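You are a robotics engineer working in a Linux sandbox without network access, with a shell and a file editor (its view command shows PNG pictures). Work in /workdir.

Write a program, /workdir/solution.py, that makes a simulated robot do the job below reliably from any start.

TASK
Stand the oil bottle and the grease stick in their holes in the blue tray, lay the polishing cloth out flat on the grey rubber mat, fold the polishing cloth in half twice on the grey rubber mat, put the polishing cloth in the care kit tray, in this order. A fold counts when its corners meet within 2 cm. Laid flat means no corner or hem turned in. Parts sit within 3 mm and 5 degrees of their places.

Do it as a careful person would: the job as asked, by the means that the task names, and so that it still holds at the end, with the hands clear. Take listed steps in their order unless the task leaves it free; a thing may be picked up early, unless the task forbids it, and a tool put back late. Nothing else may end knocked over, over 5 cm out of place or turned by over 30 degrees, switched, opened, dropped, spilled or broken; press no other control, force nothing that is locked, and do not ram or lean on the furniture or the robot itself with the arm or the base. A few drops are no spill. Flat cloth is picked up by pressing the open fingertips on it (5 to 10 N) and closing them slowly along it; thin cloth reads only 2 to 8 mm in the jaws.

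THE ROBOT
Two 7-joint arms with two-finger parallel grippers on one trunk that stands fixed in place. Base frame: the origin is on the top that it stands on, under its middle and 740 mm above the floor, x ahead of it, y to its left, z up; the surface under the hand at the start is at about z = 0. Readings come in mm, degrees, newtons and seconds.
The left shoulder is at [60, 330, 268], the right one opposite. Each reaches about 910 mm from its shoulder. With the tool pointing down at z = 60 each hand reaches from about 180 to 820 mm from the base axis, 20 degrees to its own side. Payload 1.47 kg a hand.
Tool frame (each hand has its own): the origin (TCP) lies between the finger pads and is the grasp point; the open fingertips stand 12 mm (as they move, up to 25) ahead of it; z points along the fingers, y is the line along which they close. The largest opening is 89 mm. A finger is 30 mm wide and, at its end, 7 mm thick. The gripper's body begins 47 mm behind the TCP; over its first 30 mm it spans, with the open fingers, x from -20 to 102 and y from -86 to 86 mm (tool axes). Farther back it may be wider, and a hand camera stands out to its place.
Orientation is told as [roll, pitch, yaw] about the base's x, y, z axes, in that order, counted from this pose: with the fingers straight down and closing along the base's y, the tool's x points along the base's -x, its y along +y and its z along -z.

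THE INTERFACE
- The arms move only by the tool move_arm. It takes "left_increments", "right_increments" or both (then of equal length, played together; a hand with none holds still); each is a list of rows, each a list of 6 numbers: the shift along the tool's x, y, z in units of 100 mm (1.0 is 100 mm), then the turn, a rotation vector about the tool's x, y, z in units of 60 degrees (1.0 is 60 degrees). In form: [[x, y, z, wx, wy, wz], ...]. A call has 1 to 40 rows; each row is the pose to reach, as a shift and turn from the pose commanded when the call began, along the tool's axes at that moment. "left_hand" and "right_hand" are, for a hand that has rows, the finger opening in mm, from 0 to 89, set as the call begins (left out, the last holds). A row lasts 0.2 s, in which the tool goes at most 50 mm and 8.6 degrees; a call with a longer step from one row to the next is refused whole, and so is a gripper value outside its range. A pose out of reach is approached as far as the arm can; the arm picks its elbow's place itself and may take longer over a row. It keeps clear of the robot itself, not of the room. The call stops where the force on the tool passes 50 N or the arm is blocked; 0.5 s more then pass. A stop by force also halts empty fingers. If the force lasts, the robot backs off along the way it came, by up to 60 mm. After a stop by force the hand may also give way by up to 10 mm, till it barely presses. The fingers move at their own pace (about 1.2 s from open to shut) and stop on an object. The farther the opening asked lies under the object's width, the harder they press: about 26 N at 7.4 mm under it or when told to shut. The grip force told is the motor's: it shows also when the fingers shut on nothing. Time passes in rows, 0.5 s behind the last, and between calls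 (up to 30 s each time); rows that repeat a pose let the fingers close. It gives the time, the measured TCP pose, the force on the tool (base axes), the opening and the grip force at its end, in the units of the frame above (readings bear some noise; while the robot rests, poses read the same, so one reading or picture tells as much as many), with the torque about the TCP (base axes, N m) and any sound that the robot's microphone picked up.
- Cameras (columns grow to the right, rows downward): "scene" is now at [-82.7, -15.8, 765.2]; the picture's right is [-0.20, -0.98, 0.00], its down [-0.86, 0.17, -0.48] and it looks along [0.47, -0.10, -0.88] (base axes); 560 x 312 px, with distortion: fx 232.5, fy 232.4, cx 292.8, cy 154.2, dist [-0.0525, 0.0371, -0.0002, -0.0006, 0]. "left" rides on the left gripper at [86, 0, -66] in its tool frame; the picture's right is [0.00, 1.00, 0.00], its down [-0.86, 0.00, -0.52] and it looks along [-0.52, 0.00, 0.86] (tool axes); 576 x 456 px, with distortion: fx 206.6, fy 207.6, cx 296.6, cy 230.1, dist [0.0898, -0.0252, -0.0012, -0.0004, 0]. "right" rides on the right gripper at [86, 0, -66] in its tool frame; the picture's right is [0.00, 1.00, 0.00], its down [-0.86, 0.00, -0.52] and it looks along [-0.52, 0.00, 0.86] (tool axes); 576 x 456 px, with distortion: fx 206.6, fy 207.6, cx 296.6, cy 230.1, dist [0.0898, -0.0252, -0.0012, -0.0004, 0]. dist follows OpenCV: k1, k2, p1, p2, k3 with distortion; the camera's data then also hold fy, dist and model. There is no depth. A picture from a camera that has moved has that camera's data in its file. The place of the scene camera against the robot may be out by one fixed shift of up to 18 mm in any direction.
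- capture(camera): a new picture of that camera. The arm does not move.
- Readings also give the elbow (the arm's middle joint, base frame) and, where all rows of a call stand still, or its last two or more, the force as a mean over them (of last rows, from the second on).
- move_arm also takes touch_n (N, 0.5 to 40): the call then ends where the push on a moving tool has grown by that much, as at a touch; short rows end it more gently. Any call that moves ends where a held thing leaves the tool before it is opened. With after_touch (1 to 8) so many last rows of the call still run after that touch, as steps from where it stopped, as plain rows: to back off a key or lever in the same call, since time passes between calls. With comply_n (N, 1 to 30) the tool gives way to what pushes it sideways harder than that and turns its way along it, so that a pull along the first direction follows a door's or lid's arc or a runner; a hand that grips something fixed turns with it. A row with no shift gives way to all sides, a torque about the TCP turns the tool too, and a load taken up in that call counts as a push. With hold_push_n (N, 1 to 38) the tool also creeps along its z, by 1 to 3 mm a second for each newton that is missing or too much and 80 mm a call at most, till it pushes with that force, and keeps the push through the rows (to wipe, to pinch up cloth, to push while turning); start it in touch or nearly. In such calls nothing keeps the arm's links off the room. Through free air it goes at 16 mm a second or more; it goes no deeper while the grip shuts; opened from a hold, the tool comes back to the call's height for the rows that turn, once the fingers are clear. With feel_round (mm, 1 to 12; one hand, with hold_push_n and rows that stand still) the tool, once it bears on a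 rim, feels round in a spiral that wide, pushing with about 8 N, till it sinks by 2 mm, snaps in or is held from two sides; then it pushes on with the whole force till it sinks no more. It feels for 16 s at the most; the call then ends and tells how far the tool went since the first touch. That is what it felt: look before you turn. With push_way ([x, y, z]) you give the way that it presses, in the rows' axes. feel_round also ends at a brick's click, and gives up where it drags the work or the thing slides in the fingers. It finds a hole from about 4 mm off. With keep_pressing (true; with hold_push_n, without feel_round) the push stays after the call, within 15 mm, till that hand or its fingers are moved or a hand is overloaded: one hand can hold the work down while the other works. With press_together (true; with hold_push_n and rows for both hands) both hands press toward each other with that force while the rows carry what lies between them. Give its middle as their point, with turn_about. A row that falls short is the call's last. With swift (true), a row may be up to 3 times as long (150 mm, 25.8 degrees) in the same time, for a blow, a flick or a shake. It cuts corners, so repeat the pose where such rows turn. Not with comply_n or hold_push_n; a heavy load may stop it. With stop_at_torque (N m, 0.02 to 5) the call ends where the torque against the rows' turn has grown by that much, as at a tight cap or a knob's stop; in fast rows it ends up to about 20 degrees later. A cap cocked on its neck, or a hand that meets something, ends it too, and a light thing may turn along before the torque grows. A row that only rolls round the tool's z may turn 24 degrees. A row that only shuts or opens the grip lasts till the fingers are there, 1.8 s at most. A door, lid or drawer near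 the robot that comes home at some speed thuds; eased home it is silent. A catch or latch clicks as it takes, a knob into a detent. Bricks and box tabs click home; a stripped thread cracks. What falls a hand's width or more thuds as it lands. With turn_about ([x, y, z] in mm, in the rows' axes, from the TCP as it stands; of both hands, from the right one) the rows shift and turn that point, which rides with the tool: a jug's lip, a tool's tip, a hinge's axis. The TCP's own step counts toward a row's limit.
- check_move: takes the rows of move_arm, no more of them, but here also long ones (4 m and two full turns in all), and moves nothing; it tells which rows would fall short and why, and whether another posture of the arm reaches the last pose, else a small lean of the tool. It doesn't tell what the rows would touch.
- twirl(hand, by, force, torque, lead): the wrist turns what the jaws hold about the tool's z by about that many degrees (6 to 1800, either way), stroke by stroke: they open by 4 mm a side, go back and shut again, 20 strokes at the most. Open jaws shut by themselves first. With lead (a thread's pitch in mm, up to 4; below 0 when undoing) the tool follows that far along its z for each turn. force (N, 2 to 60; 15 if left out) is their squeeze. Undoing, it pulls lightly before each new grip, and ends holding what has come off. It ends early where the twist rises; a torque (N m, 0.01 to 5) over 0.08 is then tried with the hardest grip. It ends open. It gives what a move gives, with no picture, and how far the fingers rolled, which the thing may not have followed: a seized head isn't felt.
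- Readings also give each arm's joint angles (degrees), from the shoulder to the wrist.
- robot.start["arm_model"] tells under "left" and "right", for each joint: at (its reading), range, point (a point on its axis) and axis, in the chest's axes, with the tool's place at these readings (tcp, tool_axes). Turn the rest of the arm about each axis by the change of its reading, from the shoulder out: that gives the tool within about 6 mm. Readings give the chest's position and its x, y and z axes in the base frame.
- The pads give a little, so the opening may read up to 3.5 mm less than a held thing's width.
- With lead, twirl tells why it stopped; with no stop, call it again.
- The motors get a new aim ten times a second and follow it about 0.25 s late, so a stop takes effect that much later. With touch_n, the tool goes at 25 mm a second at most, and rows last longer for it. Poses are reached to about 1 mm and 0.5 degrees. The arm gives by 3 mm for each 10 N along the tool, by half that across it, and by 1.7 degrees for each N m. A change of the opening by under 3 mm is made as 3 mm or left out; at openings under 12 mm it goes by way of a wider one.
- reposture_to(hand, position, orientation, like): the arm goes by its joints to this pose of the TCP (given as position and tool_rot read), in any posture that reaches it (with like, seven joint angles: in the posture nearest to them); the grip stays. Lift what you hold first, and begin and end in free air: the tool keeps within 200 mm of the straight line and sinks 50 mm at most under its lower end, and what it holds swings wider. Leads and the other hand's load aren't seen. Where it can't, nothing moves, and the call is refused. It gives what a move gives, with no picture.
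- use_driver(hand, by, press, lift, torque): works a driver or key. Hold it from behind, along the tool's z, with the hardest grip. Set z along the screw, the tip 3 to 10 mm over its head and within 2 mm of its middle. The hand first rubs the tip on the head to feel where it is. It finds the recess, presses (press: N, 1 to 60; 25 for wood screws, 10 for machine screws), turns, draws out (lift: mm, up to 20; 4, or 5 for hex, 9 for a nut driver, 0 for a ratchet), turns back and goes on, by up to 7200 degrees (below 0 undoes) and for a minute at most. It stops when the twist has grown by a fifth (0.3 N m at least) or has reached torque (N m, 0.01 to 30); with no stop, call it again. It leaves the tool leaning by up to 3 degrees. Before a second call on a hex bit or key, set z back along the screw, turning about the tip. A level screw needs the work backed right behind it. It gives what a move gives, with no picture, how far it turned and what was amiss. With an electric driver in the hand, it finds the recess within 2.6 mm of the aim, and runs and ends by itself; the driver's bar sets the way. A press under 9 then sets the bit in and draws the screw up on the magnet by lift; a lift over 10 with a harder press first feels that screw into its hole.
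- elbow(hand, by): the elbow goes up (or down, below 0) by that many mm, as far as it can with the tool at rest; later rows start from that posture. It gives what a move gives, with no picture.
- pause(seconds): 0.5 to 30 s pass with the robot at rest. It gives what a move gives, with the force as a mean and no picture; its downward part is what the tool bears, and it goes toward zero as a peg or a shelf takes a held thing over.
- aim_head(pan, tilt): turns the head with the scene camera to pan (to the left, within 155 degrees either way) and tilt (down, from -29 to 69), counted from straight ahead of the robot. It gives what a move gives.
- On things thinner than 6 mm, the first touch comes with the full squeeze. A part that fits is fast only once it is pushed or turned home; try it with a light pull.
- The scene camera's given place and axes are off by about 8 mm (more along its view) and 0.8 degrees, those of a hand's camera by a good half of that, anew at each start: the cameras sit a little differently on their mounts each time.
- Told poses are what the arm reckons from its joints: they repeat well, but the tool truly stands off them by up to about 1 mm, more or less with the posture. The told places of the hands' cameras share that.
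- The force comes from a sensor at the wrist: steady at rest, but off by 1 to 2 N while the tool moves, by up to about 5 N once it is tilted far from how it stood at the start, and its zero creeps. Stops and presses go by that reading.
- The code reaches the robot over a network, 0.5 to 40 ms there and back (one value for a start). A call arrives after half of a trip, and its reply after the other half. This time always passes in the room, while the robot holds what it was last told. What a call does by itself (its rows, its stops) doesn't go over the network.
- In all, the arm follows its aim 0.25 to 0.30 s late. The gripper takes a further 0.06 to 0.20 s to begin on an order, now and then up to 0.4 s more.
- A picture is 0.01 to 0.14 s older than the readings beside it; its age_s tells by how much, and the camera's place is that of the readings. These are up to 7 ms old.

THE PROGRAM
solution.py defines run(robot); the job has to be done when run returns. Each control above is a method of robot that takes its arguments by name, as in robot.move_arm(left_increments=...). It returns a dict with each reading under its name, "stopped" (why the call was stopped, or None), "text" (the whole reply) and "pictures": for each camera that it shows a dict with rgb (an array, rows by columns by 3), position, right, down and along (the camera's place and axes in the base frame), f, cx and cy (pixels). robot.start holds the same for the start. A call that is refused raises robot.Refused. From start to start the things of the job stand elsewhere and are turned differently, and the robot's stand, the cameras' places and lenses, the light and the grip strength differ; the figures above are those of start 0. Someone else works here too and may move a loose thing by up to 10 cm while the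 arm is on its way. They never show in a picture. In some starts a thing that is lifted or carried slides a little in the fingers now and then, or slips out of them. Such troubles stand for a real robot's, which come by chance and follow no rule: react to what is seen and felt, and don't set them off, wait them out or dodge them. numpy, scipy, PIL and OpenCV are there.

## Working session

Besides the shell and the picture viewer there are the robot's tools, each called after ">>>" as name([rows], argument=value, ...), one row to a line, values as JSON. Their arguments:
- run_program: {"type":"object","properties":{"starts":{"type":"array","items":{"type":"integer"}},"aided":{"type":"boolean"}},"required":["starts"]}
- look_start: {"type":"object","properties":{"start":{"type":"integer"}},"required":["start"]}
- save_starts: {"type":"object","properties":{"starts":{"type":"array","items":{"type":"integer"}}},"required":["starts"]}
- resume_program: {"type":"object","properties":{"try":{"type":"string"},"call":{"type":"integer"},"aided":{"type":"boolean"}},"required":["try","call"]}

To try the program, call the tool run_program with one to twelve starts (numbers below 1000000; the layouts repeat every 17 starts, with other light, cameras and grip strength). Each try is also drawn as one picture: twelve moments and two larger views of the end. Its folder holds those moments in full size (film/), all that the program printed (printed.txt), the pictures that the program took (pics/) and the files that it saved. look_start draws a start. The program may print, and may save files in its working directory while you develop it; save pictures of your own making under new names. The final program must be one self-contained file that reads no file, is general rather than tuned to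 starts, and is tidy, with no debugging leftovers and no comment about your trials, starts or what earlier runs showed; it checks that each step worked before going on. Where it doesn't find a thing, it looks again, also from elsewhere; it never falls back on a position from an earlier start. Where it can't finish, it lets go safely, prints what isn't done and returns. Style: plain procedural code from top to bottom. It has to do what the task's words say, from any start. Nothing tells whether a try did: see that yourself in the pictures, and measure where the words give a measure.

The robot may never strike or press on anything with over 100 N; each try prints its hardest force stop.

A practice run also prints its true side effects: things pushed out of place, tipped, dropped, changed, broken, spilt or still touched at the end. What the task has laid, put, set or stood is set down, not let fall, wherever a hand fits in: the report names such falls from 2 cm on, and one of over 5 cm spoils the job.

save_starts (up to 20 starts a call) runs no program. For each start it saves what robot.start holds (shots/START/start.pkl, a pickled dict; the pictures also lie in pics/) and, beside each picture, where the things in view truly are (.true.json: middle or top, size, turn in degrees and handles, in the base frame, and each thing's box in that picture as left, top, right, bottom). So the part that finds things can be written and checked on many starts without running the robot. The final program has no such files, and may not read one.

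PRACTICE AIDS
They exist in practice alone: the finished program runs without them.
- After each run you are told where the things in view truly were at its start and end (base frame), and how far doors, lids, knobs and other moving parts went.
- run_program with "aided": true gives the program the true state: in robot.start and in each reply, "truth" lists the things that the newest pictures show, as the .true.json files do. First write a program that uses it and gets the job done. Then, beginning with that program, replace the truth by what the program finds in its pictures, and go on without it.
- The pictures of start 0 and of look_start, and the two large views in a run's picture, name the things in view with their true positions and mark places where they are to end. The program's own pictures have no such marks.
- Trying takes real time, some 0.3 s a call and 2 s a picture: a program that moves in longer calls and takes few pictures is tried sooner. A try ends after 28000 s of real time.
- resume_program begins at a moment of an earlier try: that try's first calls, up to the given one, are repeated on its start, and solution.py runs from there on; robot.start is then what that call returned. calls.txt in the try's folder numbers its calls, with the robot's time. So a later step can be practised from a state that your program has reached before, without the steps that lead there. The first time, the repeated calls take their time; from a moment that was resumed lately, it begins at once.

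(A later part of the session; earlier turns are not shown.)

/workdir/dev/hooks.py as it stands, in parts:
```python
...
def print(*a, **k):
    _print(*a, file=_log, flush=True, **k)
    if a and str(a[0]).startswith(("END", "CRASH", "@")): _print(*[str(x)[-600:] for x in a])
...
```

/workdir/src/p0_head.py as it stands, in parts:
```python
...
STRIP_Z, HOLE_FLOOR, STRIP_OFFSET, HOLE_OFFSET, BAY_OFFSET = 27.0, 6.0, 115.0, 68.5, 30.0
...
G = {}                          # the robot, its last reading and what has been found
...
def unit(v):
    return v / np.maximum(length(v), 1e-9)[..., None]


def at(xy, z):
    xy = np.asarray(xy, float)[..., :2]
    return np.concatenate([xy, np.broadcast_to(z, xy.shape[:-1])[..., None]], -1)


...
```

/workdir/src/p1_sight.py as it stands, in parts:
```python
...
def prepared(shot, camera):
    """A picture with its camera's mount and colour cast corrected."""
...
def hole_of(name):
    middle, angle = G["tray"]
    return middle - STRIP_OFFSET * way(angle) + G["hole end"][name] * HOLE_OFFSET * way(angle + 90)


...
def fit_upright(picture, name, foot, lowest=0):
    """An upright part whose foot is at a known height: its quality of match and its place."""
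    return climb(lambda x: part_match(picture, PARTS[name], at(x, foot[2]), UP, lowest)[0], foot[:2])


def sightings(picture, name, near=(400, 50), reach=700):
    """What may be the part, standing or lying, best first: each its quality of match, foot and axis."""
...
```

```bash
cd /workdir; cat dev/fl.py; python3 dev/fl.py '087_start*' | cut -c1-220
```

```text
# fl.py globs -> per lay: state of the lower corners while hanging, and after the lay
import re,sys,glob,numpy as np
def nums(s): return np.array([float(x) for x in re.findall(r'-?\d+\.?\d*(?:e[-+]\d+)?',s)])
def C(l): return nums(re.findall(r'C (\[\[.*?\]\])',l)[0]).reshape(4,3)
def P(l,h): return nums(re.findall(r'\| %s \[(.*?)\]'%h,l)[0])
def unit(v): return v/np.linalg.norm(v)
for r in sys.argv[1:]:
  for f in sorted(glob.glob('/workdir/runs/%s/log.txt'%r),key=lambda f:int(re.findall(r'start(\d+)',f)[0])):
    L=open(f).read().split('\n'); name=f.split('/')[-2].replace('_start',':'); last=0
    for k,l in enumerate(L):
        if l.startswith('>> lay_flat'):
            seg=[x for x in L[last:k] if '<carry_hem' in x]; last=k
            after=[x for x in L[k-12:k] if ' C [' in x][-1]
            hang=[x for x in seg if P(x,'l')[2]>300][-1]; end=seg[-1]
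            mid=lambda x:(P(x,'l')+P(x,'r'))/2
            body=unit((mid(hang)-mid(end))[:2]); t=np.array([-body[1],body[0]])
            c=C(hang); low=np.argsort(c[:,2])[:2]; low=low[np.argsort(c[low,:2]@t)]; up=np.argsort(c[:,2])[2:]; up=up[np.argsort(c[up,:2]@t)]
            a=C(after); e=C(end)
            kind=[x for x in L[k:k+4] if x.startswith('# ')]
            print(name,kind[0][2] if kind else '?','side%+d'%np.sign(body[0]),'lead%3.0f'%np.linalg.norm((mid(hang)-mid(end))[:2]),'hang',' '.join('(%3.0f %4.0f z%2.0f)'%((c[j,:2]-mid(hang)[:2])@body,(c[j,:2]-mid(hang)[:2])@t,c[j,2]) for j in low),
              'trail',' '.join('(%3.0f %4.0f z%2.0f)'%((a[j,:2]-mid(end)[:2])@body,(a[j,:2]-mid(end)[:2])@t,a[j,2]) for j in low),
              'lead',' '.join('(%3.0f %4.0f z%2.0f)'%((a[j,:2]-mid(end)[:2])@body,(a[j,:2]-mid(end)[:2])@t,a[j,2]) for j in up),after.split('open')[1][:5])
087:100 s side-1 lead361 hang (  6 -138 z25) ( -8  171 z25) trail (314 -147 z 4) (308  184 z 4) lead (-16 -159 z 4) (-28  170 z 4)  0.99
087:101 s side-1 lead360 hang ( 86  -93 z27) ( -0  168 z16) trail (296 -178 z 7) (303  156 z 4) lead (-26 -165 z13) (-35  161 z 5)  1.00
087:102 s side-1 lead360 hang ( 29 -175 z30) ( 29  135 z33) trail (308 -161 z 4) (277  170 z 4) lead (-25 -159 z 4) (-20  160 z 4)  0.94
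087:102 r side-1 lead359 hang (-19 -124 z15) ( 45  183 z53) trail (266 -165 z 6) (288  155 z 4) lead (-61 -143 z 4) ( -8  129 z 6)  0.94
087:102 s side-1 lead361 hang ( 93  -73 z81) ( 34  139 z45) trail (235  -98 z12) (287  115 z14) lead (-32 -127 z 6) (-28  168 z 4)  0.80
087:102 r side+1 lead353 hang ( -1 -149 z37) ( 24  169 z25) trail (252 -162 z14) (286  160 z 4) lead (  9 -143 z17) (-30  153 z 4)  0.88
087:103 s side-1 lead360 hang (-19 -132 z31) ( -2  185 z54) trail (299 -146 z 4) (270  186 z 4) lead (-38 -165 z 4) (-36  150 z 4)  0.94
087:103 r side+1 lead355 hang ( 34 -145 z44) (-24  170 z82) trail (300 -147 z 4) (256  165 z 4) lead ( -3 -136 z 4) (-15  159 z 4)  0.82
087:103 r side+1 lead356 hang ( -7 -137 z62) ( 37  175 z64) trail (280 -138 z 4) (263  178 z 4) lead (-11 -138 z 4) (-52  134 z 4)  0.88
087:103 s side-1 lead359 hang ( 24 -199 z49) ( 55   74 z22) trail (284 -183 z 4) (284  150 z 4) lead (-50 -148 z 4) (-17  181 z 4)  0.96
087:104 s side-1 lead360 hang (-15 -135 z 1) ( 46  159 z15) trail (288 -137 z31) (311  155 z 4) lead (-22 -110 z 8) (-27  149 z 4)  0.89
087:104 r side+1 lead356 hang (  9 -158 z 4) (-37  155 z20) trail (302 -135 z 4) (263  191 z 4) lead ( -4 -152 z 8) (-71  151 z 5)  0.94
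087:104 r side+1 lead355 hang ( 22 -203 z37) (-16  118 z 2) trail (298 -177 z 4) (299  151 z 4) lead (-38 -172 z 4) (-34  161 z 4)  1.00
087:106 s side-1 lead360 hang (-15 -140 z88) (-11  145 z34) trail (233 -151 z 7) (308  136 z 4) lead (-21 -141 z 4) (-24  149 z 9)  0.77
087:106 s side-1 lead360 hang (-49   -5 z186) ( 14  154 z243) trail ( 88   -2 z 4) ( 70  150 z 4) lead ( 90 -160 z 4) (-24 -143 z 8)  0.35
087:107 s side-1 lead359 hang (-49 -146 z35) (-32  -35 z80) trail (277 -153 z 4) (225  -41 z 6) lead (-53 -128 z 5) (-32  126 z 4)  0.72
087:107 r side-1 lead360 hang (  6 -117 z46) ( 13  174 z99) trail (255 -107 z 4) (181  206 z 4) lead ( -3 -156 z 4) ( 39  165 z 8)  0.76
087:107 s side-1 lead359 hang (-22 -125 z42) ( 20  184 z46) trail (296 -143 z11) (281  185 z 8) lead (-33 -167 z 4) (-49  158 z18)  0.99
087:107 r side+1 lead355 hang ( 48 -164 z30) (-24  147 z26) trail (297 -147 z 4) (267  177 z 4) lead (-14 -131 z 4) (-39  157 z 4)  0.96
087:108 s side-1 lead361 hang ( 11   74 z112) (-56  132 z295) trail (218   76 z13) (-55  125 z 4) lead (-18 -127 z16) (-34  109 z30)  0.42
087:108 s side-1 lead359 hang (-14 -175 z101) ( 15  131 z33) trail (226 -171 z 4) (288  135 z10) lead ( 24 -155 z 5) (-42  158 z18)  0.88
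087:109 s side-1 lead359 hang ( 49 -154 z12) (-21  163 z39) trail (302 -161 z 4) (270  174 z 4) lead (-31 -165 z 4) (-26  151 z18)  0.94
087:109 s side-1 lead360 hang (  4 -194 z31) ( -6  132 z23) trail (303 -166 z 4) (269  158 z14) lead (-23 -155 z 9) (-12  164 z 4)  0.94
087:109 s side-1 lead358 hang (-17 -211 z57) (-22   93 z20) trail (285 -192 z 4) (282  132 z 7) lead (-43 -173 z12) (-23  148 z 5)  0.93
087:110 s side-1 lead359 hang (-55   14 z179) (-39   70 z152) trail ( 97   14 z 4) (120   72 z12) lead (-23 -196 z 5) (-49  196 z 6)  0.30
087:110 s side-1 lead361 hang ( 16 -168 z324) ( 33  158 z72) trail (  5 -176 z 8) (260  146 z14) lead (-57  105 z14) (-29  151 z 4)  0.47
087:110 s side-1 lead360 hang ( 17 -128 z 3) ( 12  195 z41) trail (312 -142 z 4) (294  190 z 4) lead (-18 -151 z 4) (-40  172 z 7)  1.00
087:111 s side-1 lead359 hang (-14 -176 z31) ( -3  143 z15) trail (304 -148 z 5) (278  172 z 5) lead (-33 -163 z 8) (-54  159 z 4)  0.97
087:112 s side-1 lead359 hang ( 45 -175 z28) ( 50  135 z22) trail (307 -157 z 4) (289  174 z 4) lead (-30 -161 z 4) (-15  163 z 4)  0.97
087:112 s side-1 lead360 hang (  5 -133 z44) (  4  189 z37) trail (271 -151 z 4) (298  179 z 8) lead (-21 -147 z 7) (-24  144 z 4)  0.92
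087:112 r side+1 lead352 hang (-18 -128 z43) ( 40  170 z40) trail (293 -166 z 4) (291  167 z 4) lead (-16 -173 z 4) (-16  134 z 4)  0.98
087:112 r side+1 lead352 hang (  5 -153 z42) (  4  166 z60) trail (294 -175 z 4) (312  155 z 1) lead (  4 -120 z 4) ( -9  126 z 4)  0.95
087:112 s side-1 lead360 hang (  7   -6 z231) ( 63   92 z96) trail (115   -1 z 5) (271  102 z27) lead ( 36 -141 z 4) (-30  172 z 6)  0.67
```

```bash
cd /workdir; cat src/p2_parts.py; grep -n 'Trouble\|>> \|!!\|PIC' runs/087_start106/log.txt | sed -n 18,75p | cut -c1-200
```

```text
# ---------------------------------------------------------------- carrying the bottle and the stick

def things_around(name):
    """What a hand with this part has to keep clear of, as rows of x, y, height and radius."""
    things = [(*G["shoulder"][hand][:2], 400, 70) for hand in HANDS]
    for other, part in PARTS.items():
        if other in G["stowed"]:
            things.append((*G["stowed"][other], HOLE_FLOOR + part["height"], part["width"] / 2))
        elif other != name:
            quality, foot, _ = sightings(G["survey"], other)[0]
            things += [(*foot[:2], part["height"], part["width"] / 2)] if quality > 0.6 else []
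    outline = cloth_outline(G["survey"], (350, 50), 550, 10, 3)
    return np.array(things + ([] if outline is None else [(*point, 35, 0) for point in outline[::15]]))


def crowding(points, things, room):
    """By how much each point comes nearer than room to the nearest thing."""
    return np.maximum(room + things[:, 3] - length(points[..., None, :2] - things[:, :2]), 0).max(-1)


def holding_pose(hand, grasp, foot, axis=UP):
    """The hand's pose on a part. It pitches about the line along which the fingers close."""
    hold = foot + grasp["height"] * axis
    turned, pitch = (grasp["turned"], grasp["pitch"]) if axis[2] else (grasp["turned lying"], grasp["pitch"] - 90)
    R = tool(azimuth(hand, hold) + SIDE[hand] * turned) @ turn((0, pitch, 0))
    return hold - grasp["depth"] * R[:, 2], R


def plan_grasp(hand, name, foot, axis, goal, things):
    """The cost and the make of the best grasp that takes a part from where it is to stand at goal."""
    def cost(grasp):
        total = abs(grasp["pitch"]) / 2 + abs(grasp["turned"] - 150) / 30
        total += 5 * max(abs(grasp.get("turned lying", 180) - 180) - 165, 0)
        for p, R in (holding_pose(hand, grasp, foot, axis), holding_pose(hand, grasp, goal)):
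            points = (p + GRIPPER @ R.T)[:, None]
            inside = np.minimum(things[:, 3] - length(points[..., :2] - things[:, :2]), things[:, 2] - points[..., 2])
            total += 5 * overreach(hand, p, R) + 2 * max(inside.max() + 22, 0)
        return total

    if axis[2]:
        grasps = [{"pitch": pitch, "turned": turned, "depth": 12,
                   "height": TRAY_Z + way(abs(pitch)) @ (TIP - 12, 15)}
                  for pitch in range(-32, 33, 8) for turned in range(45, 316, 15)]
    else:
        grasps = [{"pitch": 75, "turned": 180, "depth": 31 - PARTS[name]["width"] / 2, "height": 43,
                   "turned lying": wrist_turn(hand, foot + 43 * axis, bearing(axis) + 180)}]
    best = min(grasps, key=cost)
    return cost(best), best


def plan_route(start, end, things):
    """Places every 20 mm or so of a way over the table, straight or with one bend, that has room to spare."""
    bends = grid((start + end) / 2, 210, 30).reshape(-1, 1, 2)
    count = int(length(end - start) / 50) + 4
    steps = np.arange(1, count + 1)[:, None] / count
    routes = np.concatenate([start + steps * (bends - start), bends + steps * (end - bends)], 1)
    table = (colour(G["survey"], "green", at(routes, 0)) > 0.5) | (ground_height(routes) > 0)
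    cost = length(bends[:, 0] - start) + length(bends[:, 0] - end)
    tight = crowding(routes, things, 55)
    return routes[np.argmin(cost * (1 + (~table).mean(1)) + 20 * tight.max(1) + 20 * tight.mean(1))]


def take_part(hand, name, foot, axis, goal, things):
    """Look at a part from just above it until it stays put, then grip it. Gives the grasp and where it was."""
    part = PARTS[name]
    for _ in range(4):
        grasp = plan_grasp(hand, name, foot, axis, goal, things)[1]
        p, R = holding_pose(hand, grasp, foot, axis)
        travel({hand: (p + HOVER * UP, R)}, grip=part["width"] + 24)
        quality, seen_foot, seen_axis = sightings(capture(hand), name, foot[:2], 150)[0]
        if quality < 0.8:
            raise RuntimeError("the %s is no longer where it was" % name)
        settled = length(seen_foot - foot) < 12 and length(seen_axis - axis) < 0.12
        foot, axis = seen_foot, seen_axis
        if settled:
            break
    else:
        raise RuntimeError("the %s was not seen twice in one place" % name)
    p, R = holding_pose(hand, grasp, foot, axis)
    move({hand: [(p + HOVER * UP, R)]})
    if move({hand: [(p, R)]}, step=5, touch_n=5) and pose_of(hand)[0][2] > p[2] + 4:
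        raise RuntimeError("the fingers touched something beside the %s" % name)
    stay([hand], grip=part["width"] - 9)
    G["holding"][hand] = part["width"] - 6
    check_hold()
    return grasp, foot, axis


def carry(hand, grasp, axis, places, height):
    move({hand: [holding_pose(hand, grasp, at(place, height), axis) for place in places]}, step=25)


def set_down(hand, name, grasp, foot):
    if not move({hand: [holding_pose(hand, grasp, foot - 8 * UP)]}, step=4, touch_n=3):
        raise RuntimeError("the %s did not come to stand" % name)
    open_and_rise(hand, name)


def open_and_rise(hand, name):
    release([hand], PARTS[name]["width"] + 20)
    move({hand: [shifted(hand, HOVER * UP)]}, step=30)


def relay_part(name, foot, axis, things):
    """Stand a part on the mat, where the left hand can take it."""
    spots = grid(G["mat"][0], 160, 40).reshape(-1, 2)
    spot = at(min(spots[beyond_mat(spots) < -60], key=lambda spot: (
        sum(strain(hand, at(spot, 30)) for hand in HANDS) + crowding(spot, things, 120)
        + length(spot - foot[:2]) / 10 + max(length(spot - G["shoulder"]["left"][:2]) - 560, 0))), MAT_Z)
    hand = min(HANDS, key=lambda hand: plan_grasp(hand, name, foot, axis, spot, things)[0] - SIDE[hand] * foot[1] / 10)
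    grasp, foot, axis = take_part(hand, name, foot, axis, spot, things)
    route = [foot[:2], *plan_route(foot[:2], spot[:2], things)]
    over_tray = G["tray"] and beyond_tray(route).min() < 40
    carry(hand, grasp, axis, route, OVER_TRAY + 12 if over_tray else max(foot[2], MAT_Z) + LOW)
    if not axis[2]:
        move({hand: [shifted(hand, 30 * UP), holding_pose(hand, grasp, spot + 18 * UP)]})
    set_down(hand, name, grasp, spot)
    return spot


def held_offset(name, grasp, picture):
    """Where the part in the left hand is seen, against where the grasp would have it."""
    p, R = pose_of("left")
    foot = p + grasp["depth"] * R[:, 2] - grasp["height"] * UP
    quality, seen = fit_upright(picture, name, foot)
    if quality < 0.8 or length(seen - foot[:2]) > 6:
        raise RuntimeError("the %s has slid in the fingers" % name)
    return seen - foot[:2]


def seat_part(name, grasp):
    """With the part held beside its hole: look at both, and lower the one into the other."""
    picture = capture("left")
    contrast, hole = fit_hole(picture, hole_of(name), PARTS[name]["hole"], 12)
    if contrast < 0.4:
        raise RuntimeError("the hole for the %s was not seen" % name)
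    p, R = holding_pose("left", grasp, at(hole - held_offset(name, grasp, picture), HOLE_FLOOR))
    move({"left": [(p + (OVER_TRAY - HOLE_FLOOR) * UP, R)]}, step=20, rest=1)
    move({"left": [(p - 5 * UP, R)]}, step=3, touch_n=4)
    for feel in ({}, {"feel_round": 6}):
        if pose_of("left")[0][2] > p[2] + 6:
            stay(["left"], 8, hold_push_n=10, push_way=(R.T @ -UP).tolist(), **feel)
    check_hold()
    if pose_of("left")[0][2] > p[2] + 10:
        raise RuntimeError("the %s did not go into its hole" % name)


def insert_part(name, foot, things):
    grasp, foot, _ = take_part("left", name, foot, UP, at(hole_of(name), HOLE_FLOOR), things)
    beside = hole_of(name) + 50 * way(azimuth("left", hole_of(name)) + grasp["turned"])
    route = np.r_[[foot[:2]], plan_route(foot[:2], beside, things)]
    gate = max(np.argmax(np.r_[beyond_tray(route[:-1]), 0] < 45) - 1, 0)
    carry("left", grasp, UP, route[:gate + 1], foot[2] + LOW)
    try:
        carry("left", grasp, UP, route[[gate]], OVER_TRAY)
        held_offset(name, grasp, capture("left"))
        carry("left", grasp, UP, route[gate:], OVER_TRAY)
        seat_part(name, grasp)
    except RuntimeError:
        check_hold()
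        here = pose_of("left")[0][:2]
        if length(here - route[gate]) > 20:
            move({"left": [(at(here, OVER_TRAY + 70), pose_of("left")[1])]}, step=15)
            carry("left", grasp, UP, route[gate:length(route - here).argmin() + 1][::-1], OVER_TRAY + 12)
        set_down("left", name, grasp, at(route[gate], 0))
        raise
    open_and_rise("left", name)


def stands_in_hole(name, picture):
    quality, seen = fit_upright(picture, name, at(hole_of(name), HOLE_FLOOR), STRIP_Z - HOLE_FLOOR)
    on_top = fit_upright(picture, name, at(seen + 15 * unit(picture["place"][:2] - seen), STRIP_Z))[0]
    return quality > max(on_top, 0.7) and length(seen - hole_of(name)) < 12


def stow_part(name):
    if G["tray"]:
        find_tray()
    if not (G["tray"] and stands_in_hole(name, G["tray picture"])):
        foot, axis = find_part(name)
        things = things_around(name)
        if not axis[2] or foot[1] < -150 or strain("left", foot + 30 * UP) > 20:
            foot = relay_part(name, foot, axis, things)
        find_tray()
        insert_part(name, foot, things)
        if not stands_in_hole(name, capture("left")):
            raise RuntimeError("the %s is not seen standing in its hole" % name)
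    G["stowed"][name] = hole_of(name)
43:>> held_offset (oil bottle, {pitch: 0, turned: 150, depth: 12, height: 43.00}, <>) -> [-0.4 -0.1] (cpu 0.0, real 94)
45:  PIC v014_l_seat_part-insert_part-stow_par
46:>> held_offset (oil bottle, {pitch: 0, turned: 150, depth: 12, height: 43.00}, <>) -> [-0.3  0.2] (cpu 0.1, real 98)
51:>> insert_part (oil bottle, [411.8 -76.2   3. ], <(54, 4)>) -> None (cpu 0.4, real 106)
52:  PIC v015_l_stow_part-worked
53:>> stow_part (oil bottle) -> None (cpu 1.5, real 107)
55:  PIC v016_l_find_tray-stow_part
56:>> find_tray () -> None (cpu 0.5, real 110)
58:  PIC v017_s_survey-find_part-stow_part
59:>> find_part (grease stick) -> ([ 248.5 -366.     0. ], [0. 0. 1.]) (cpu 0.2, real 114)
61:  PIC v018_r_take_part-relay_part-stow_part
63:  PIC v019_r_take_part-relay_part-stow_part
64:!! relay_part raised the grease stick is no longer where it was
65:!! stow_part raised the grease stick is no longer where it was
66:Trouble: the grease stick is no longer where it was
71:  PIC v020_l_find_tray-stow_part
72:>> find_tray () -> None (cpu 0.5, real 132)
74:  PIC v021_s_survey-find_part-stow_part
75:>> find_part (grease stick) -> ([ 248.5 -366.     0. ], [0. 0. 1.]) (cpu 0.2, real 135)
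77:  PIC v022_r_take_part-relay_part-stow_part
79:  PIC v023_r_take_part-relay_part-stow_part
80:!! relay_part raised the grease stick is no longer where it was
81:!! stow_part raised the grease stick is no longer where it was
82:Trouble: the grease stick is no longer where it was
87:  PIC v024_l_find_tray-stow_part
88:>> find_tray () -> None (cpu 0.6, real 158)
90:  PIC v025_s_survey-find_part-stow_part
91:>> find_part (grease stick) -> ([ 248.2 -365.3    0. ], [0. 0. 1.]) (cpu 0.2, real 163)
93:  PIC v026_r_take_part-relay_part-stow_part
95:  PIC v027_r_take_part-relay_part-stow_part
96:!! relay_part raised the grease stick is no longer where it was
97:!! stow_part raised the grease stick is no longer where it was
98:Trouble: the grease stick is no longer where it was
103:  PIC v028_l_find_tray-stow_part
104:>> find_tray () -> None (cpu 0.5, real 192)
106:  PIC v029_s_survey-find_part-stow_part
107:>> find_part (grease stick) -> ([ 248.5 -365.     0. ], [0. 0. 1.]) (cpu 0.2, real 198)
109:  PIC v030_r_take_part-relay_part-stow_part
111:  PIC v031_r_take_part-relay_part-stow_part
112:!! relay_part raised the grease stick is no longer where it was
113:!! stow_part raised the grease stick is no longer where it was
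114:Trouble: the grease stick is no longer where it was
119:  PIC v032_l_find_tray-stow_part
120:>> find_tray () -> None (cpu 0.6, real 220)
121:>> stow_part (grease stick) -> None (cpu 0.6, real 220)
123:  PIC v033_s_survey-find_cloth-flatten
125:  PIC v034_r_look_at_cloth-find_cloth-flatt
129:  PIC v035_l_pinch_edge-shake_out-flatten-s
130:>> on_one_level (<>, ([ 312.8 -207.9], [-0.9 -0.4], 113.85), 42, 54) -> ([ 312.8 -207.9], [-0.9 -0.4], 113.85) (cpu 0.0, real 239)
139:>> close_on ({left: ([ 312.8 -207.9], [-0.9 -0.4], 113.85)}, {left: <>}, 20) -> None (cpu 0.1, real 275)
140:>> pinch_edge (<>, <(773, 2)>) -> None (cpu 0.2, real 275)
142:>> drag_out (left) -> [301.8 -16. ] (cpu 0.5, real 303)
144:  PIC v036_r_look_at_cloth-pinch_tip-shake_
146:  PIC v037_r_pinch_corners-pinch_tip-shake_
147:>> tip_near (<>, [286.2 -53.1], [0.7 0.7], 25) -> [282.6 -54.5] (cpu 0.0, real 348)
148:>> on_one_level (<>, ([282.6 -54.5], [0.7 0.7], 317.83), 42, 54) -> ([282.6 -54.5], [0.7 0.7], 317.83) (cpu 0.0, real 348)
159:>> close_on ({right: ([282.6 -54.5], [0.7 0.7], 317.83)}, {right: <>}, 8, 1.30, ((42, 54), (42, 38), (42, 25), (42, 14), (42, 0))) -> None (cpu 0.1, real 385)
160:>> pinch_corners ({right: ([282.6 -54.5], [0.7 0.7], 317.83)}) -> None (cpu 0.1, real 385)
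```

```bash
cd /workdir; for s in 102 103 107 108 109 112 104 106; do echo == $s; grep -B7 'Trouble: the .* lost its hold' runs/087_start$s/log.txt | grep -v '^!!' | sed 's/ C \[.*//' | grep -v '^--' | awk '{a[NR]=$0} /Trouble/{for(i=NR-2;i<NR;i++)print a[i]}' | cut -c1-210; done
```

```text
== 102
  294.2 move_arm<close_on | l [491.6 182.6  28.8] [  -1    0 -175] F[-2  5  9] g0.8/1 | r [327.1 -10.9  28.9] [ 1  0 94] F[-8 -2 14] g2.9/10 
  295.1 move_arm<take_up | l [489.7 180.   38.8] [  -1    0 -175] F[0 0 0] g0.0/0 | r [328.4 -12.4  39.6] [ 1  0 94] F[0 0 0] g2.9/11 stopped in row 2 (left hand): the held thing left the tool; the commanded po
  455.7 move_arm<close_on | l [365.6   1.9  29.1] [  0   0 -91] F[-5  0  9] g4.0/4 | r [ 544.3 -170.    29. ] [  1   0 179] F[-1 -4  7] g0.0/21 
  456.7 move_arm<take_up | l [366.7   3.1  39.5] [  0   0 -91] F[0 0 0] g2.4/25 | r [ 542.4 -167.    39. ] [  1   0 179] F[0 0 1] g0.0/23 stopped in row 2 (right hand): the held thing left the tool; the command
== 103
  194.3 move_arm<carry_hem | l [400.5 137.2 364.3] [  0   0 170] F[0 0 0] g2.0/4 | r [ 400.1 -138.3  365. ] [   0    0 -165] F[0 0 0] g12.0/21 
  197.1 move_arm<carry_hem | l [399.8 194.5 365. ] [  0   0 170] F[0 0 0] g2.0/4 | r [ 400.8 -195.1  365.6] [   0    0 -165] F[0 0 0] g0.0/12 stopped in row 12 (right hand): the held thing left the tool; the co
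  346.8 move_arm<close_on | l [414.7 167.7  29.3] [  -1    0 -175] F[-1  4  8] g2.9/5 | r [252.8 -26.3  29.2] [ 0  0 95] F[-1 -2 10] g0.0/1 
  347.6 move_arm<take_up | l [413.2 166.7  39.7] [   0    0 -175] F[0 0 0] g2.9/5 | r [252.4 -27.1  41.2] [ 0  0 95] F[0 0 0] g0.0/0 stopped in row 2 (right hand): the held thing left the tool; the commanded po
  431.3 move_arm<close_on | l [594.9   0.7  29.4] [  1   0 -81] F[4 1 9] g2.9/11 | r [ 454.1 -183.1   29.5] [   1    0 -172] F[ 0 -5  8] g1.6/3 
  432.2 move_arm<take_up | l [589.    0.5  35.2] [  0   0 -81] F[0 0 0] g2.9/11 | r [ 451.4 -181.    39.6] [   1    0 -171] F[0 0 0] g0.4/0 stopped in row 2 (right hand): the held thing left the tool; the comma
  651.3 move_arm<close_on | l [424.3 166.   29.1] [ -1   0 175] F[0 5 9] g2.3/13 | r [230.7   6.7  29. ] [ 1  0 85] F[-2 -1  5] g0.0/22 
  652.1 move_arm<take_up | l [421.9 164.4  38.7] [ -1   0 175] F[0 0 0] g2.3/12 | r [230.3   6.2  41. ] [ 1  0 84] F[0 0 0] g0.0/23 stopped in row 2 (right hand): the held thing left the tool; the commanded pos
== 107
  352.5 move_arm<close_on | l [418.6 118.8  29.1] [  -1    0 -166] F[-1  4  9] g1.2/28 | r [292.6 -87.6  29.6] [  0   0 104] F[0 0 2] g2.8/3 
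  353.4 move_arm<take_up | l [417.4 117.3  39.8] [  -1    0 -166] F[0 0 0] g0.8/28 | r [292.6 -88.4  40.7] [  0   0 104] F[0 0 0] g2.8/4 
  580.0 move_arm<shift_pressed | l [511.4 101.7  29.5] [   0    0 -131] F[-1  0  9] g2.8/8 | r [ 323.6 -108.8   29.2] [   0    0 -131] F[0 2 7] g1.6/2 
  580.8 move_arm<take_up | l [508.6 103.5  38. ] [   0    0 -131] F[0 0 0] g2.8/8 | r [ 321.9 -110.6   39.7] [   0    0 -131] F[1 0 0] g0.0/15 stopped in row 2 (right hand): the held thing left the tool; the co
# STOP stopped in row 2 (right hand): the force on the tool passed its limit at 50 N (the readings are from after the stop); th [22.5, 8.6, 2.2, 145.2, -2.3, 26.2, 30.1] [-3.8, 8.6, 59.7, 151.1, -16.5, 25.8, 15
  613.3 move_arm<take_up | l [416.1 166.7  43.4] [   0    0 -177] F[0 0 0] g3.2/6 | r [246.4 -21.9  43.3] [ 0  0 93] F[1 0 0] g0.0/0 
== 108
  158.1 move_arm<take_part | l [411.4 -35.6  57.8] [  0   0 104] F[0 0 0] g21.7/28  r [617 277  53] t0 g [412 -36  36] t0
  160.4 move_arm<carry | l [457.9  81.3  72.2] [  0   0 118] F[0 0 0] g12.4/0 stopped in row 10 (left hand): the held thing left the tool; the commanded pose is now the r [617 277  53] t0 g [458  41  35] t0
  471.8 move_arm<carry_hem | l [399.8 116.4 365.3] [  0   0 135] F[ 0 -8  0] g3.7/8 | r [ 399.7 -116.2  365.1] [ 0  0 45] F[0 8 0] g2.8/28 
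  472.9 move_arm<carry_hem | l [401.1 136.4 365.3] [  0  -1 135] F[-1  0  0] g0.3/0 | r [ 400.6 -136.7  364.9] [ 0  0 45] F[0 0 0] g2.5/28 stopped in row 4 (left hand): the held thing left the tool; the command
== 109
  287.3 move_arm<close_on | l [498.9 173.1  28.7] [  -1    0 -175] F[-2  6  8] g0.3/2 | r [336.9 -21.8  29.1] [ 0  0 95] F[-2 -2 10] g2.9/12 
  288.3 move_arm<take_up | l [497.  170.3  38.8] [  -1    0 -175] F[0 0 0] g0.0/0 | r [336.4 -22.9  39.5] [ 0  0 95] F[0 0 0] g2.9/12 stopped in row 2 (left hand): the held thing left the tool; the commanded po
  445.2 move_arm<close_on | l [493.  183.1  28.8] [  -1    0 -176] F[-1  5  7] g1.6/2 | r [331.6  -9.2  28.9] [ 0  0 94] F[-6 -3 16] g3.2/8 
  446.2 move_arm<take_up | l [491.9 180.8  38.7] [  -1    0 -176] F[0 1 0] g0.6/0 | r [331.4 -10.   40.2] [ 0  0 94] F[0 0 0] g3.2/7 stopped in row 2 (left hand): the held thing left the tool; the commanded pos
== 112
  296.4 move_arm<close_on | l [480.7 180.2  28.6] [  -1    0 -178] F[-2  5  9] g0.0/23 | r [311.3  -0.   28.8] [ 1  0 93] F[-10  -1  15] g2.8/5 
  297.3 move_arm<take_up | l [478.8 178.   39.1] [  -1    0 -178] F[0 1 0] g0.0/22 | r [313.1  -1.   39.3] [ 1  0 92] F[0 0 0] g2.8/5 stopped in row 2 (left hand): the held thing left the tool; the commanded po
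== 104
  342.7 move_arm<close_on | l [575.6  -3.3  28.2] [  0   0 -89] F[ 5 -1  8] g2.5/11 | r [ 391.8 -186.2   28.5] [0 0 0] F[ 0 -3  8] g0.4/2 
  343.6 move_arm<take_up | l [570.1  -2.2  33.8] [ -1   0 -89] F[-1  0  0] g2.5/11 | r [ 390.  -184.9   38.6] [0 0 0] F[0 0 1] g0.0/0 stopped in row 2 (right hand): the held thing left the tool; the commanded p
== 106
  475.2 move_arm<carry_hem | l [401.  107.9 348.1] [  0   0 -92] F[0 0 0] g1.7/8 | r [568.4 -71.9 348.3] [  0   0 178] F[0 1 0] g2.4/7 
  477.1 move_arm<carry_hem | l [400.7 122.6 365.9] [   0    0 -135] F[0 0 0] g0.0/0 | r [ 400.  -123.6  365.7] [  0   0 135] F[0 0 0] g2.4/7 stopped in row 8 (left hand): the held thing left the tool; the comma
```

```bash
cd /workdir; for s in 107 109; do echo == $s; grep -B12 -A4 '^# STOP' runs/087_start$s/log.txt | cut -c1-300; done; grep -n 'take_part' runs/087_start106/log.txt | sed -n 12,17p | cut -c1-200
```

```text
== 107
>> tip_near (<>, [186.8 -29.8], [1.  0.1], 25) -> [189.3 -25.7] (cpu 0.0, real 1531)
>> on_one_level (<>, ([411.2 222.4], [ 0.1 -1. ], -176.97), 60, 44) -> ([411.2 222.4], [ 0.1 -1. ], -176.97) (cpu 0.0, real 1531)
>> on_one_level (<>, ([189.3 -25.7], [1.  0.1], 93.03), 60, 44) -> ([189.3 -25.7], [1.  0.1], 93.03) (cpu 0.0, real 1531)
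  602.7 move_arm<close_on | l [413.4 184.4  34.8] [   0    0 -177] F[0 0 0] g44.0/0 | r [227.9 -23.4  34.6] [ 0  0 93] F[1 0 0] g43.6/0  C [[643,28,4],[416,221,8],[189,-27,5],[435,-233,16]] top 30 open 0.94
  605.0 move_arm<press_on | l [414.3 184.2  28. ] [   0    0 -177] F[-3  1  8] g44.0/0 | r [228.  -23.1  28.4] [ 0  0 93] F[0 0 3] g43.6/0  C [[643,28,4],[416,220,4],[189,-26,4],[435,-233,16]] top 30 open 0.94
  606.7 move_arm<press_on | l [414.3 184.1  28. ] [   0    0 -177] F[-4  1  9] g44.0/1 | r [228.7 -22.5  28.1] [ 0  0 93] F[-2 -5 16] g44.4/2  C [[643,28,4],[416,220,4],[190,-26,3],[435,-233,16]] top 30 open 0.94
  607.6 move_arm<press_on | l [414.3 184.1  28. ] [   0    0 -177] F[-3  1  8] g44.4/1 | r [228.  -22.9  28.4] [ 0  0 93] F[ 0 -1  4] g43.6/0  C [[643,28,4],[416,220,4],[189,-26,4],[435,-233,16]] top 30 open 0.94
  608.5 move_arm<press_on | l [414.2 183.8  27.9] [   0    0 -177] F[-2  1 10] g44.4/1 | r [228.2 -22.8  28.1] [ 0  0 93] F[ 0 -4 11] g44.0/1  C [[643,28,4],[416,220,4],[189,-26,4],[435,-233,16]] top 30 open 0.94
  609.5 move_arm<close_on | l [414.7 178.1  29.3] [  -1    0 -177] F[-3  2 10] g32.8/2 | r [233.2 -22.2  29.4] [ 1  0 93] F[ 0 -2  8] g32.0/1  C [[643,28,4],[417,210,4],[200,-26,4],[435,-233,16]] top 30 open 0.93
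  610.4 move_arm<close_on | l [415.  174.2  29.7] [   0    1 -177] F[-1  3  7] g21.6/1 | r [236.9 -21.6  29.7] [ 0  0 93] F[-6 -4 21] g22.8/2  C [[643,28,4],[418,200,4],[207,-24,4],[435,-233,16]] top 30 open 0.92
  611.3 move_arm<close_on | l [416.1 171.1  29.6] [   0    0 -177] F[0 5 8] g12.0/1 | r [243.3 -22.1  30.3] [ 0  0 93] F[0 0 2] g11.2/0  C [[643,28,4],[419,193,4],[211,-24,4],[435,-233,16]] top 30 open 0.91
  612.3 move_arm<close_on | l [416.5 166.3  29.4] [  -1    0 -177] F[0 0 2] g3.2/6 | r [246.7 -22.3  29.5] [ 0  0 93] F[1 0 2] g0.0/0 stopped in row 2 (right hand): the force on the tool passed its limit at 50 N (the reading C [[643,28,4],[423,185,4],[211,-23,4],[435,-233,16]] top 30 open 0.90
# STOP stopped in row 2 (right hand): the force on the tool passed its limit at 50 N (the readings are from after the stop); th [22.5, 8.6, 2.2, 145.2, -2.3, 26.2, 30.1] [-3.8, 8.6, 59.7, 151.1, -16.5, 25.8, 157.5]
  613.3 move_arm<take_up | l [416.1 166.7  43.4] [   0    0 -177] F[0 0 0] g3.2/6 | r [246.4 -21.9  43.3] [ 0  0 93] F[1 0 0] g0.0/0  C [[643,28,4],[426,184,5],[208,-25,7],[435,-233,16]] top 31 open 0.91
!! close_on raised the right hand lost its hold
!! pinch_corners raised the right hand lost its hold
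!! flatten raised the right hand lost its hold
== 109
  526.1 move_arm<travel | l [447.3   0.6 265.5] [  0   0 176] F[0 0 0] g89.0/0  
  PIC v047_l_look_at_cloth-pinch_tip-shake_
  528.4 move_arm<travel | l [342.7 187.1 111.4] [  0   0 152] F[-1  0  0] g53.8/0  
  PIC v048_l_pinch_corners-pinch_tip-shake_
>> tip_near (<>, [351.  200.4], [-0.5 -0.9], 25) -> [349.2 200.7] (cpu 0.0, real 1521)
>> on_one_level (<>, ([349.2 200.7], [-0.5 -0.9], 151.58), 42, 54) -> ([349.2 200.7], [-0.5 -0.9], 151.58) (cpu 0.0, real 1521)
  530.3 move_arm<close_on | l [343.  187.9  30.5] [  1   0 151] F[0 0 0] g53.8/0  C [[270,-183,36],[348,77,8],[352,202,1],[432,-109,15]] top 56 open 0.58
  532.0 move_arm<press_on | l [343.5 188.   23. ] [  2   0 151] F[-3  1  6] g54.1/1  C [[270,-182,36],[348,77,8],[351,202,2],[432,-109,15]] top 56 open 0.58
  533.0 move_arm<close_on | l [340.3 181.1  24.9] [  2   0 152] F[0 2 4] g38.4/1  C [[270,-182,36],[349,77,8],[349,197,1],[432,-109,15]] top 56 open 0.58
  533.9 move_arm<close_on | l [337.9 176.4  25.4] [  2   0 152] F[-1  5 10] g25.9/2  C [[270,-182,36],[349,77,8],[344,186,1],[432,-109,15]] top 56 open 0.58
  534.8 move_arm<close_on | l [336.2 172.2  26. ] [  4   0 151] F[1 4 9] g13.4/1  C [[270,-182,36],[349,77,8],[338,177,1],[432,-109,15]] top 56 open 0.57
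  536.8 move_arm<close_on | l [332.  166.6  26.2] [  4   0 151] F[0 1 0] g1.9/28 stopped in row 2 (left hand): the force on the tool passed its limit at 50 N (the readings C [[270,-182,36],[348,78,7],[331,166,2],[432,-109,15]] top 56 open 0.57
# STOP stopped in row 2 (left hand): the force on the tool passed its limit at 50 N (the readings are from after the stop); the [-13.7, -2.5, 44.9, 159.9, 16.2, 22.5, -12.4] [40.2, -20.1, 3.5, 170.5, 2.5, 29.7, -108.3]
  537.7 move_arm<take_up | l [332.  166.6  39.4] [  4   0 151] F[0 0 0] g1.9/28  C [[270,-182,36],[349,78,8],[331,166,15],[432,-109,15]] top 56 open 0.57
>> close_on ({left: ([349.2 200.7], [-0.5 -0.9], 151.58)}, {left: <>}, 8, 1.30, ((42, 54), (42, 38), (42, 25), (42, 14), (42, 0))) -> None (cpu 0.0, real 1560)
>> pinch_corners ({left: ([349.2 200.7], [-0.5 -0.9], 151.58)}) -> None (cpu 0.1, real 1560)
  540.2 move_arm<carry_hem | l [222.1 176.4 347.8] [ -1  -6 151] F[0 0 0] g1.9/28 | r [ 148.1 -108.9  348.1] [ -4  -1 -30] F[ 0 -1  0] g4.5/28  C [[167,-141,331],[160,36,95],[220,179,324],[244,-63,161]] top 350 open 0.33
79:  PIC v023_r_take_part-relay_part-stow_part
93:  PIC v026_r_take_part-relay_part-stow_part
95:  PIC v027_r_take_part-relay_part-stow_part
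109:  PIC v030_r_take_part-relay_part-stow_part
111:  PIC v031_r_take_part-relay_part-stow_part
```

```bash
cd /workdir; cat dev/pk.py dev/load.py; cat > tmp/t6.py <<'EOF'
exec(open('/workdir/dev/load.py').read())
import glob,pickle
from PIL import Image
ims=[]
for n in (18,19,32):
    d=pickle.load(open(glob.glob('/workdir/runs/087_start106/v%03d*'%n)[0],'rb')); G.update(d['G']); G['reading']=d['reading']
    pic=prepared(d['pic'],d['cam']); ims.append(d['pic']['rgb'])
    if n<30: print(n,[(round(q,2),f) for q,f,a in sightings(pic,'grease stick',np.array([250,-360]),150)])
    else:
        name='grease stick'; q,seen=fit_upright(pic,name,at(hole_of(name),HOLE_FLOOR),STRIP_Z-HOLE_FLOOR); print(q,seen,hole_of(name),fit_upright(pic,name,at(seen+15*unit(pic["place"][:2]-seen),STRIP_Z))[0])
Image.fromarray(np.hstack(ims)).save('/workdir/tmp/a.png')
EOF
python3 tmp/t6.py
```

```text
# pk.py n(1|2) cols cell folders -> rectified, contrast-enhanced close-ups of the folded corners (body to the top)
exec(open('/workdir/dev/load.py').read())
def peeks(folder,n):
    for f in sorted(glob.glob('/workdir/runs/%s/v*peek*.pkl'%folder)):
        d=pickle.load(open(f,'rb'))
        if d['G']['folds']==n and d['all']['polishing cloth']['lies_open']<(0.3 if n==2 else 0.6): yield f,d
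def rectified(f,d,cell,half=55,marks=True):
    G.update(d['G']); pic=prepared(d['pic'],d['cam']); c=np.array(d['all']['polishing cloth']['own_corners'],float)
    p=np.array(d['reading'][d['cam']+'_position'][:2]); yaw=d['reading'][d['cam']+'_tool_rot'][2]
    near=c[length(c[:,:2]-p)<120]; mid=near[:,:2].mean(0)+18*way(yaw)
    g=grid((0,0),half,cell); ground=mid-g[...,:1]*way(yaw)-g[...,1:]*way(yaw+90)
    rc=project(pic,at(ground,5)); im=np.stack([map_coordinates(pic['rgb'][...,k],rc,order=3) for k in (2,1,0)],-1).clip(0,255).astype(np.uint8).copy()
    for q in near:
        hit=pic['place']+(q-pic['place'])*(5-pic['place'][2])/(q[2]-pic['place'][2]); l=-local(hit,mid,yaw)
        if marks: cv2.circle(im,tuple(np.int32((l[::-1]+half)/cell).tolist()),3,(0,0,255),1,cv2.LINE_AA)
    lab='%s %.0f'%(f.split('/')[-2].replace('_start',':'),max(length(a-b) for a in near for b in near))
    cv2.putText(im,lab,(3,12),0,0.45,(0,0,0),3);cv2.putText(im,lab,(3,12),0,0.45,(255,255,255),1)
    return im
def sheet(ims,cols):
    while len(ims)%cols: ims.append(np.zeros_like(ims[0]))
    cv2.imwrite('/workdir/tmp/a.png',np.vstack([np.hstack(ims[k:k+cols]) for k in range(0,len(ims),cols)]))
if len(sys.argv)>4 and sys.argv[0].endswith('pk.py'):
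    sheet([rectified(f,d,float(sys.argv[3])) for r in sys.argv[4:] for f,d in peeks(r,int(sys.argv[1]))],int(sys.argv[2]))
import pickle, json, glob, time, sys, os
for _f in sorted(glob.glob('/workdir/src/p[0-9]*.py')): exec(open(_f).read())
np.set_printoptions(precision=2, suppress=True, linewidth=200)
def fresh():
    G.update(mount={c: np.zeros(6) for c in ("left","right","scene")}, gain={c: np.ones(3) for c in ("left","right","scene")},
      shoulder={"left": np.array([60,330,268.]), "right": np.array([60,-330,268.])}, stowed={}, holding={})
fresh()
def shot(i):
    s=pickle.load(open('/workdir/shots/%d/start.pkl'%i,'rb'))
    t={}
    for c in ('left','right','scene'):
        for x in json.load(open('/workdir/shots/%d/pics/000_%s.true.json'%(i,c)))['things'][::-1]: t[x['name']]=x
    return s,t
18 [(np.float64(0.98), array([ 253.86, -350.32,    0.  ])), (np.float64(0.73), array([ 261.89, -376.2 ,   11.  ])), (0, None)]
19 [(0, None)]
0.9675119350673981 [715.53 373.93] [713.02 375.55] 0.9088616464385536
```

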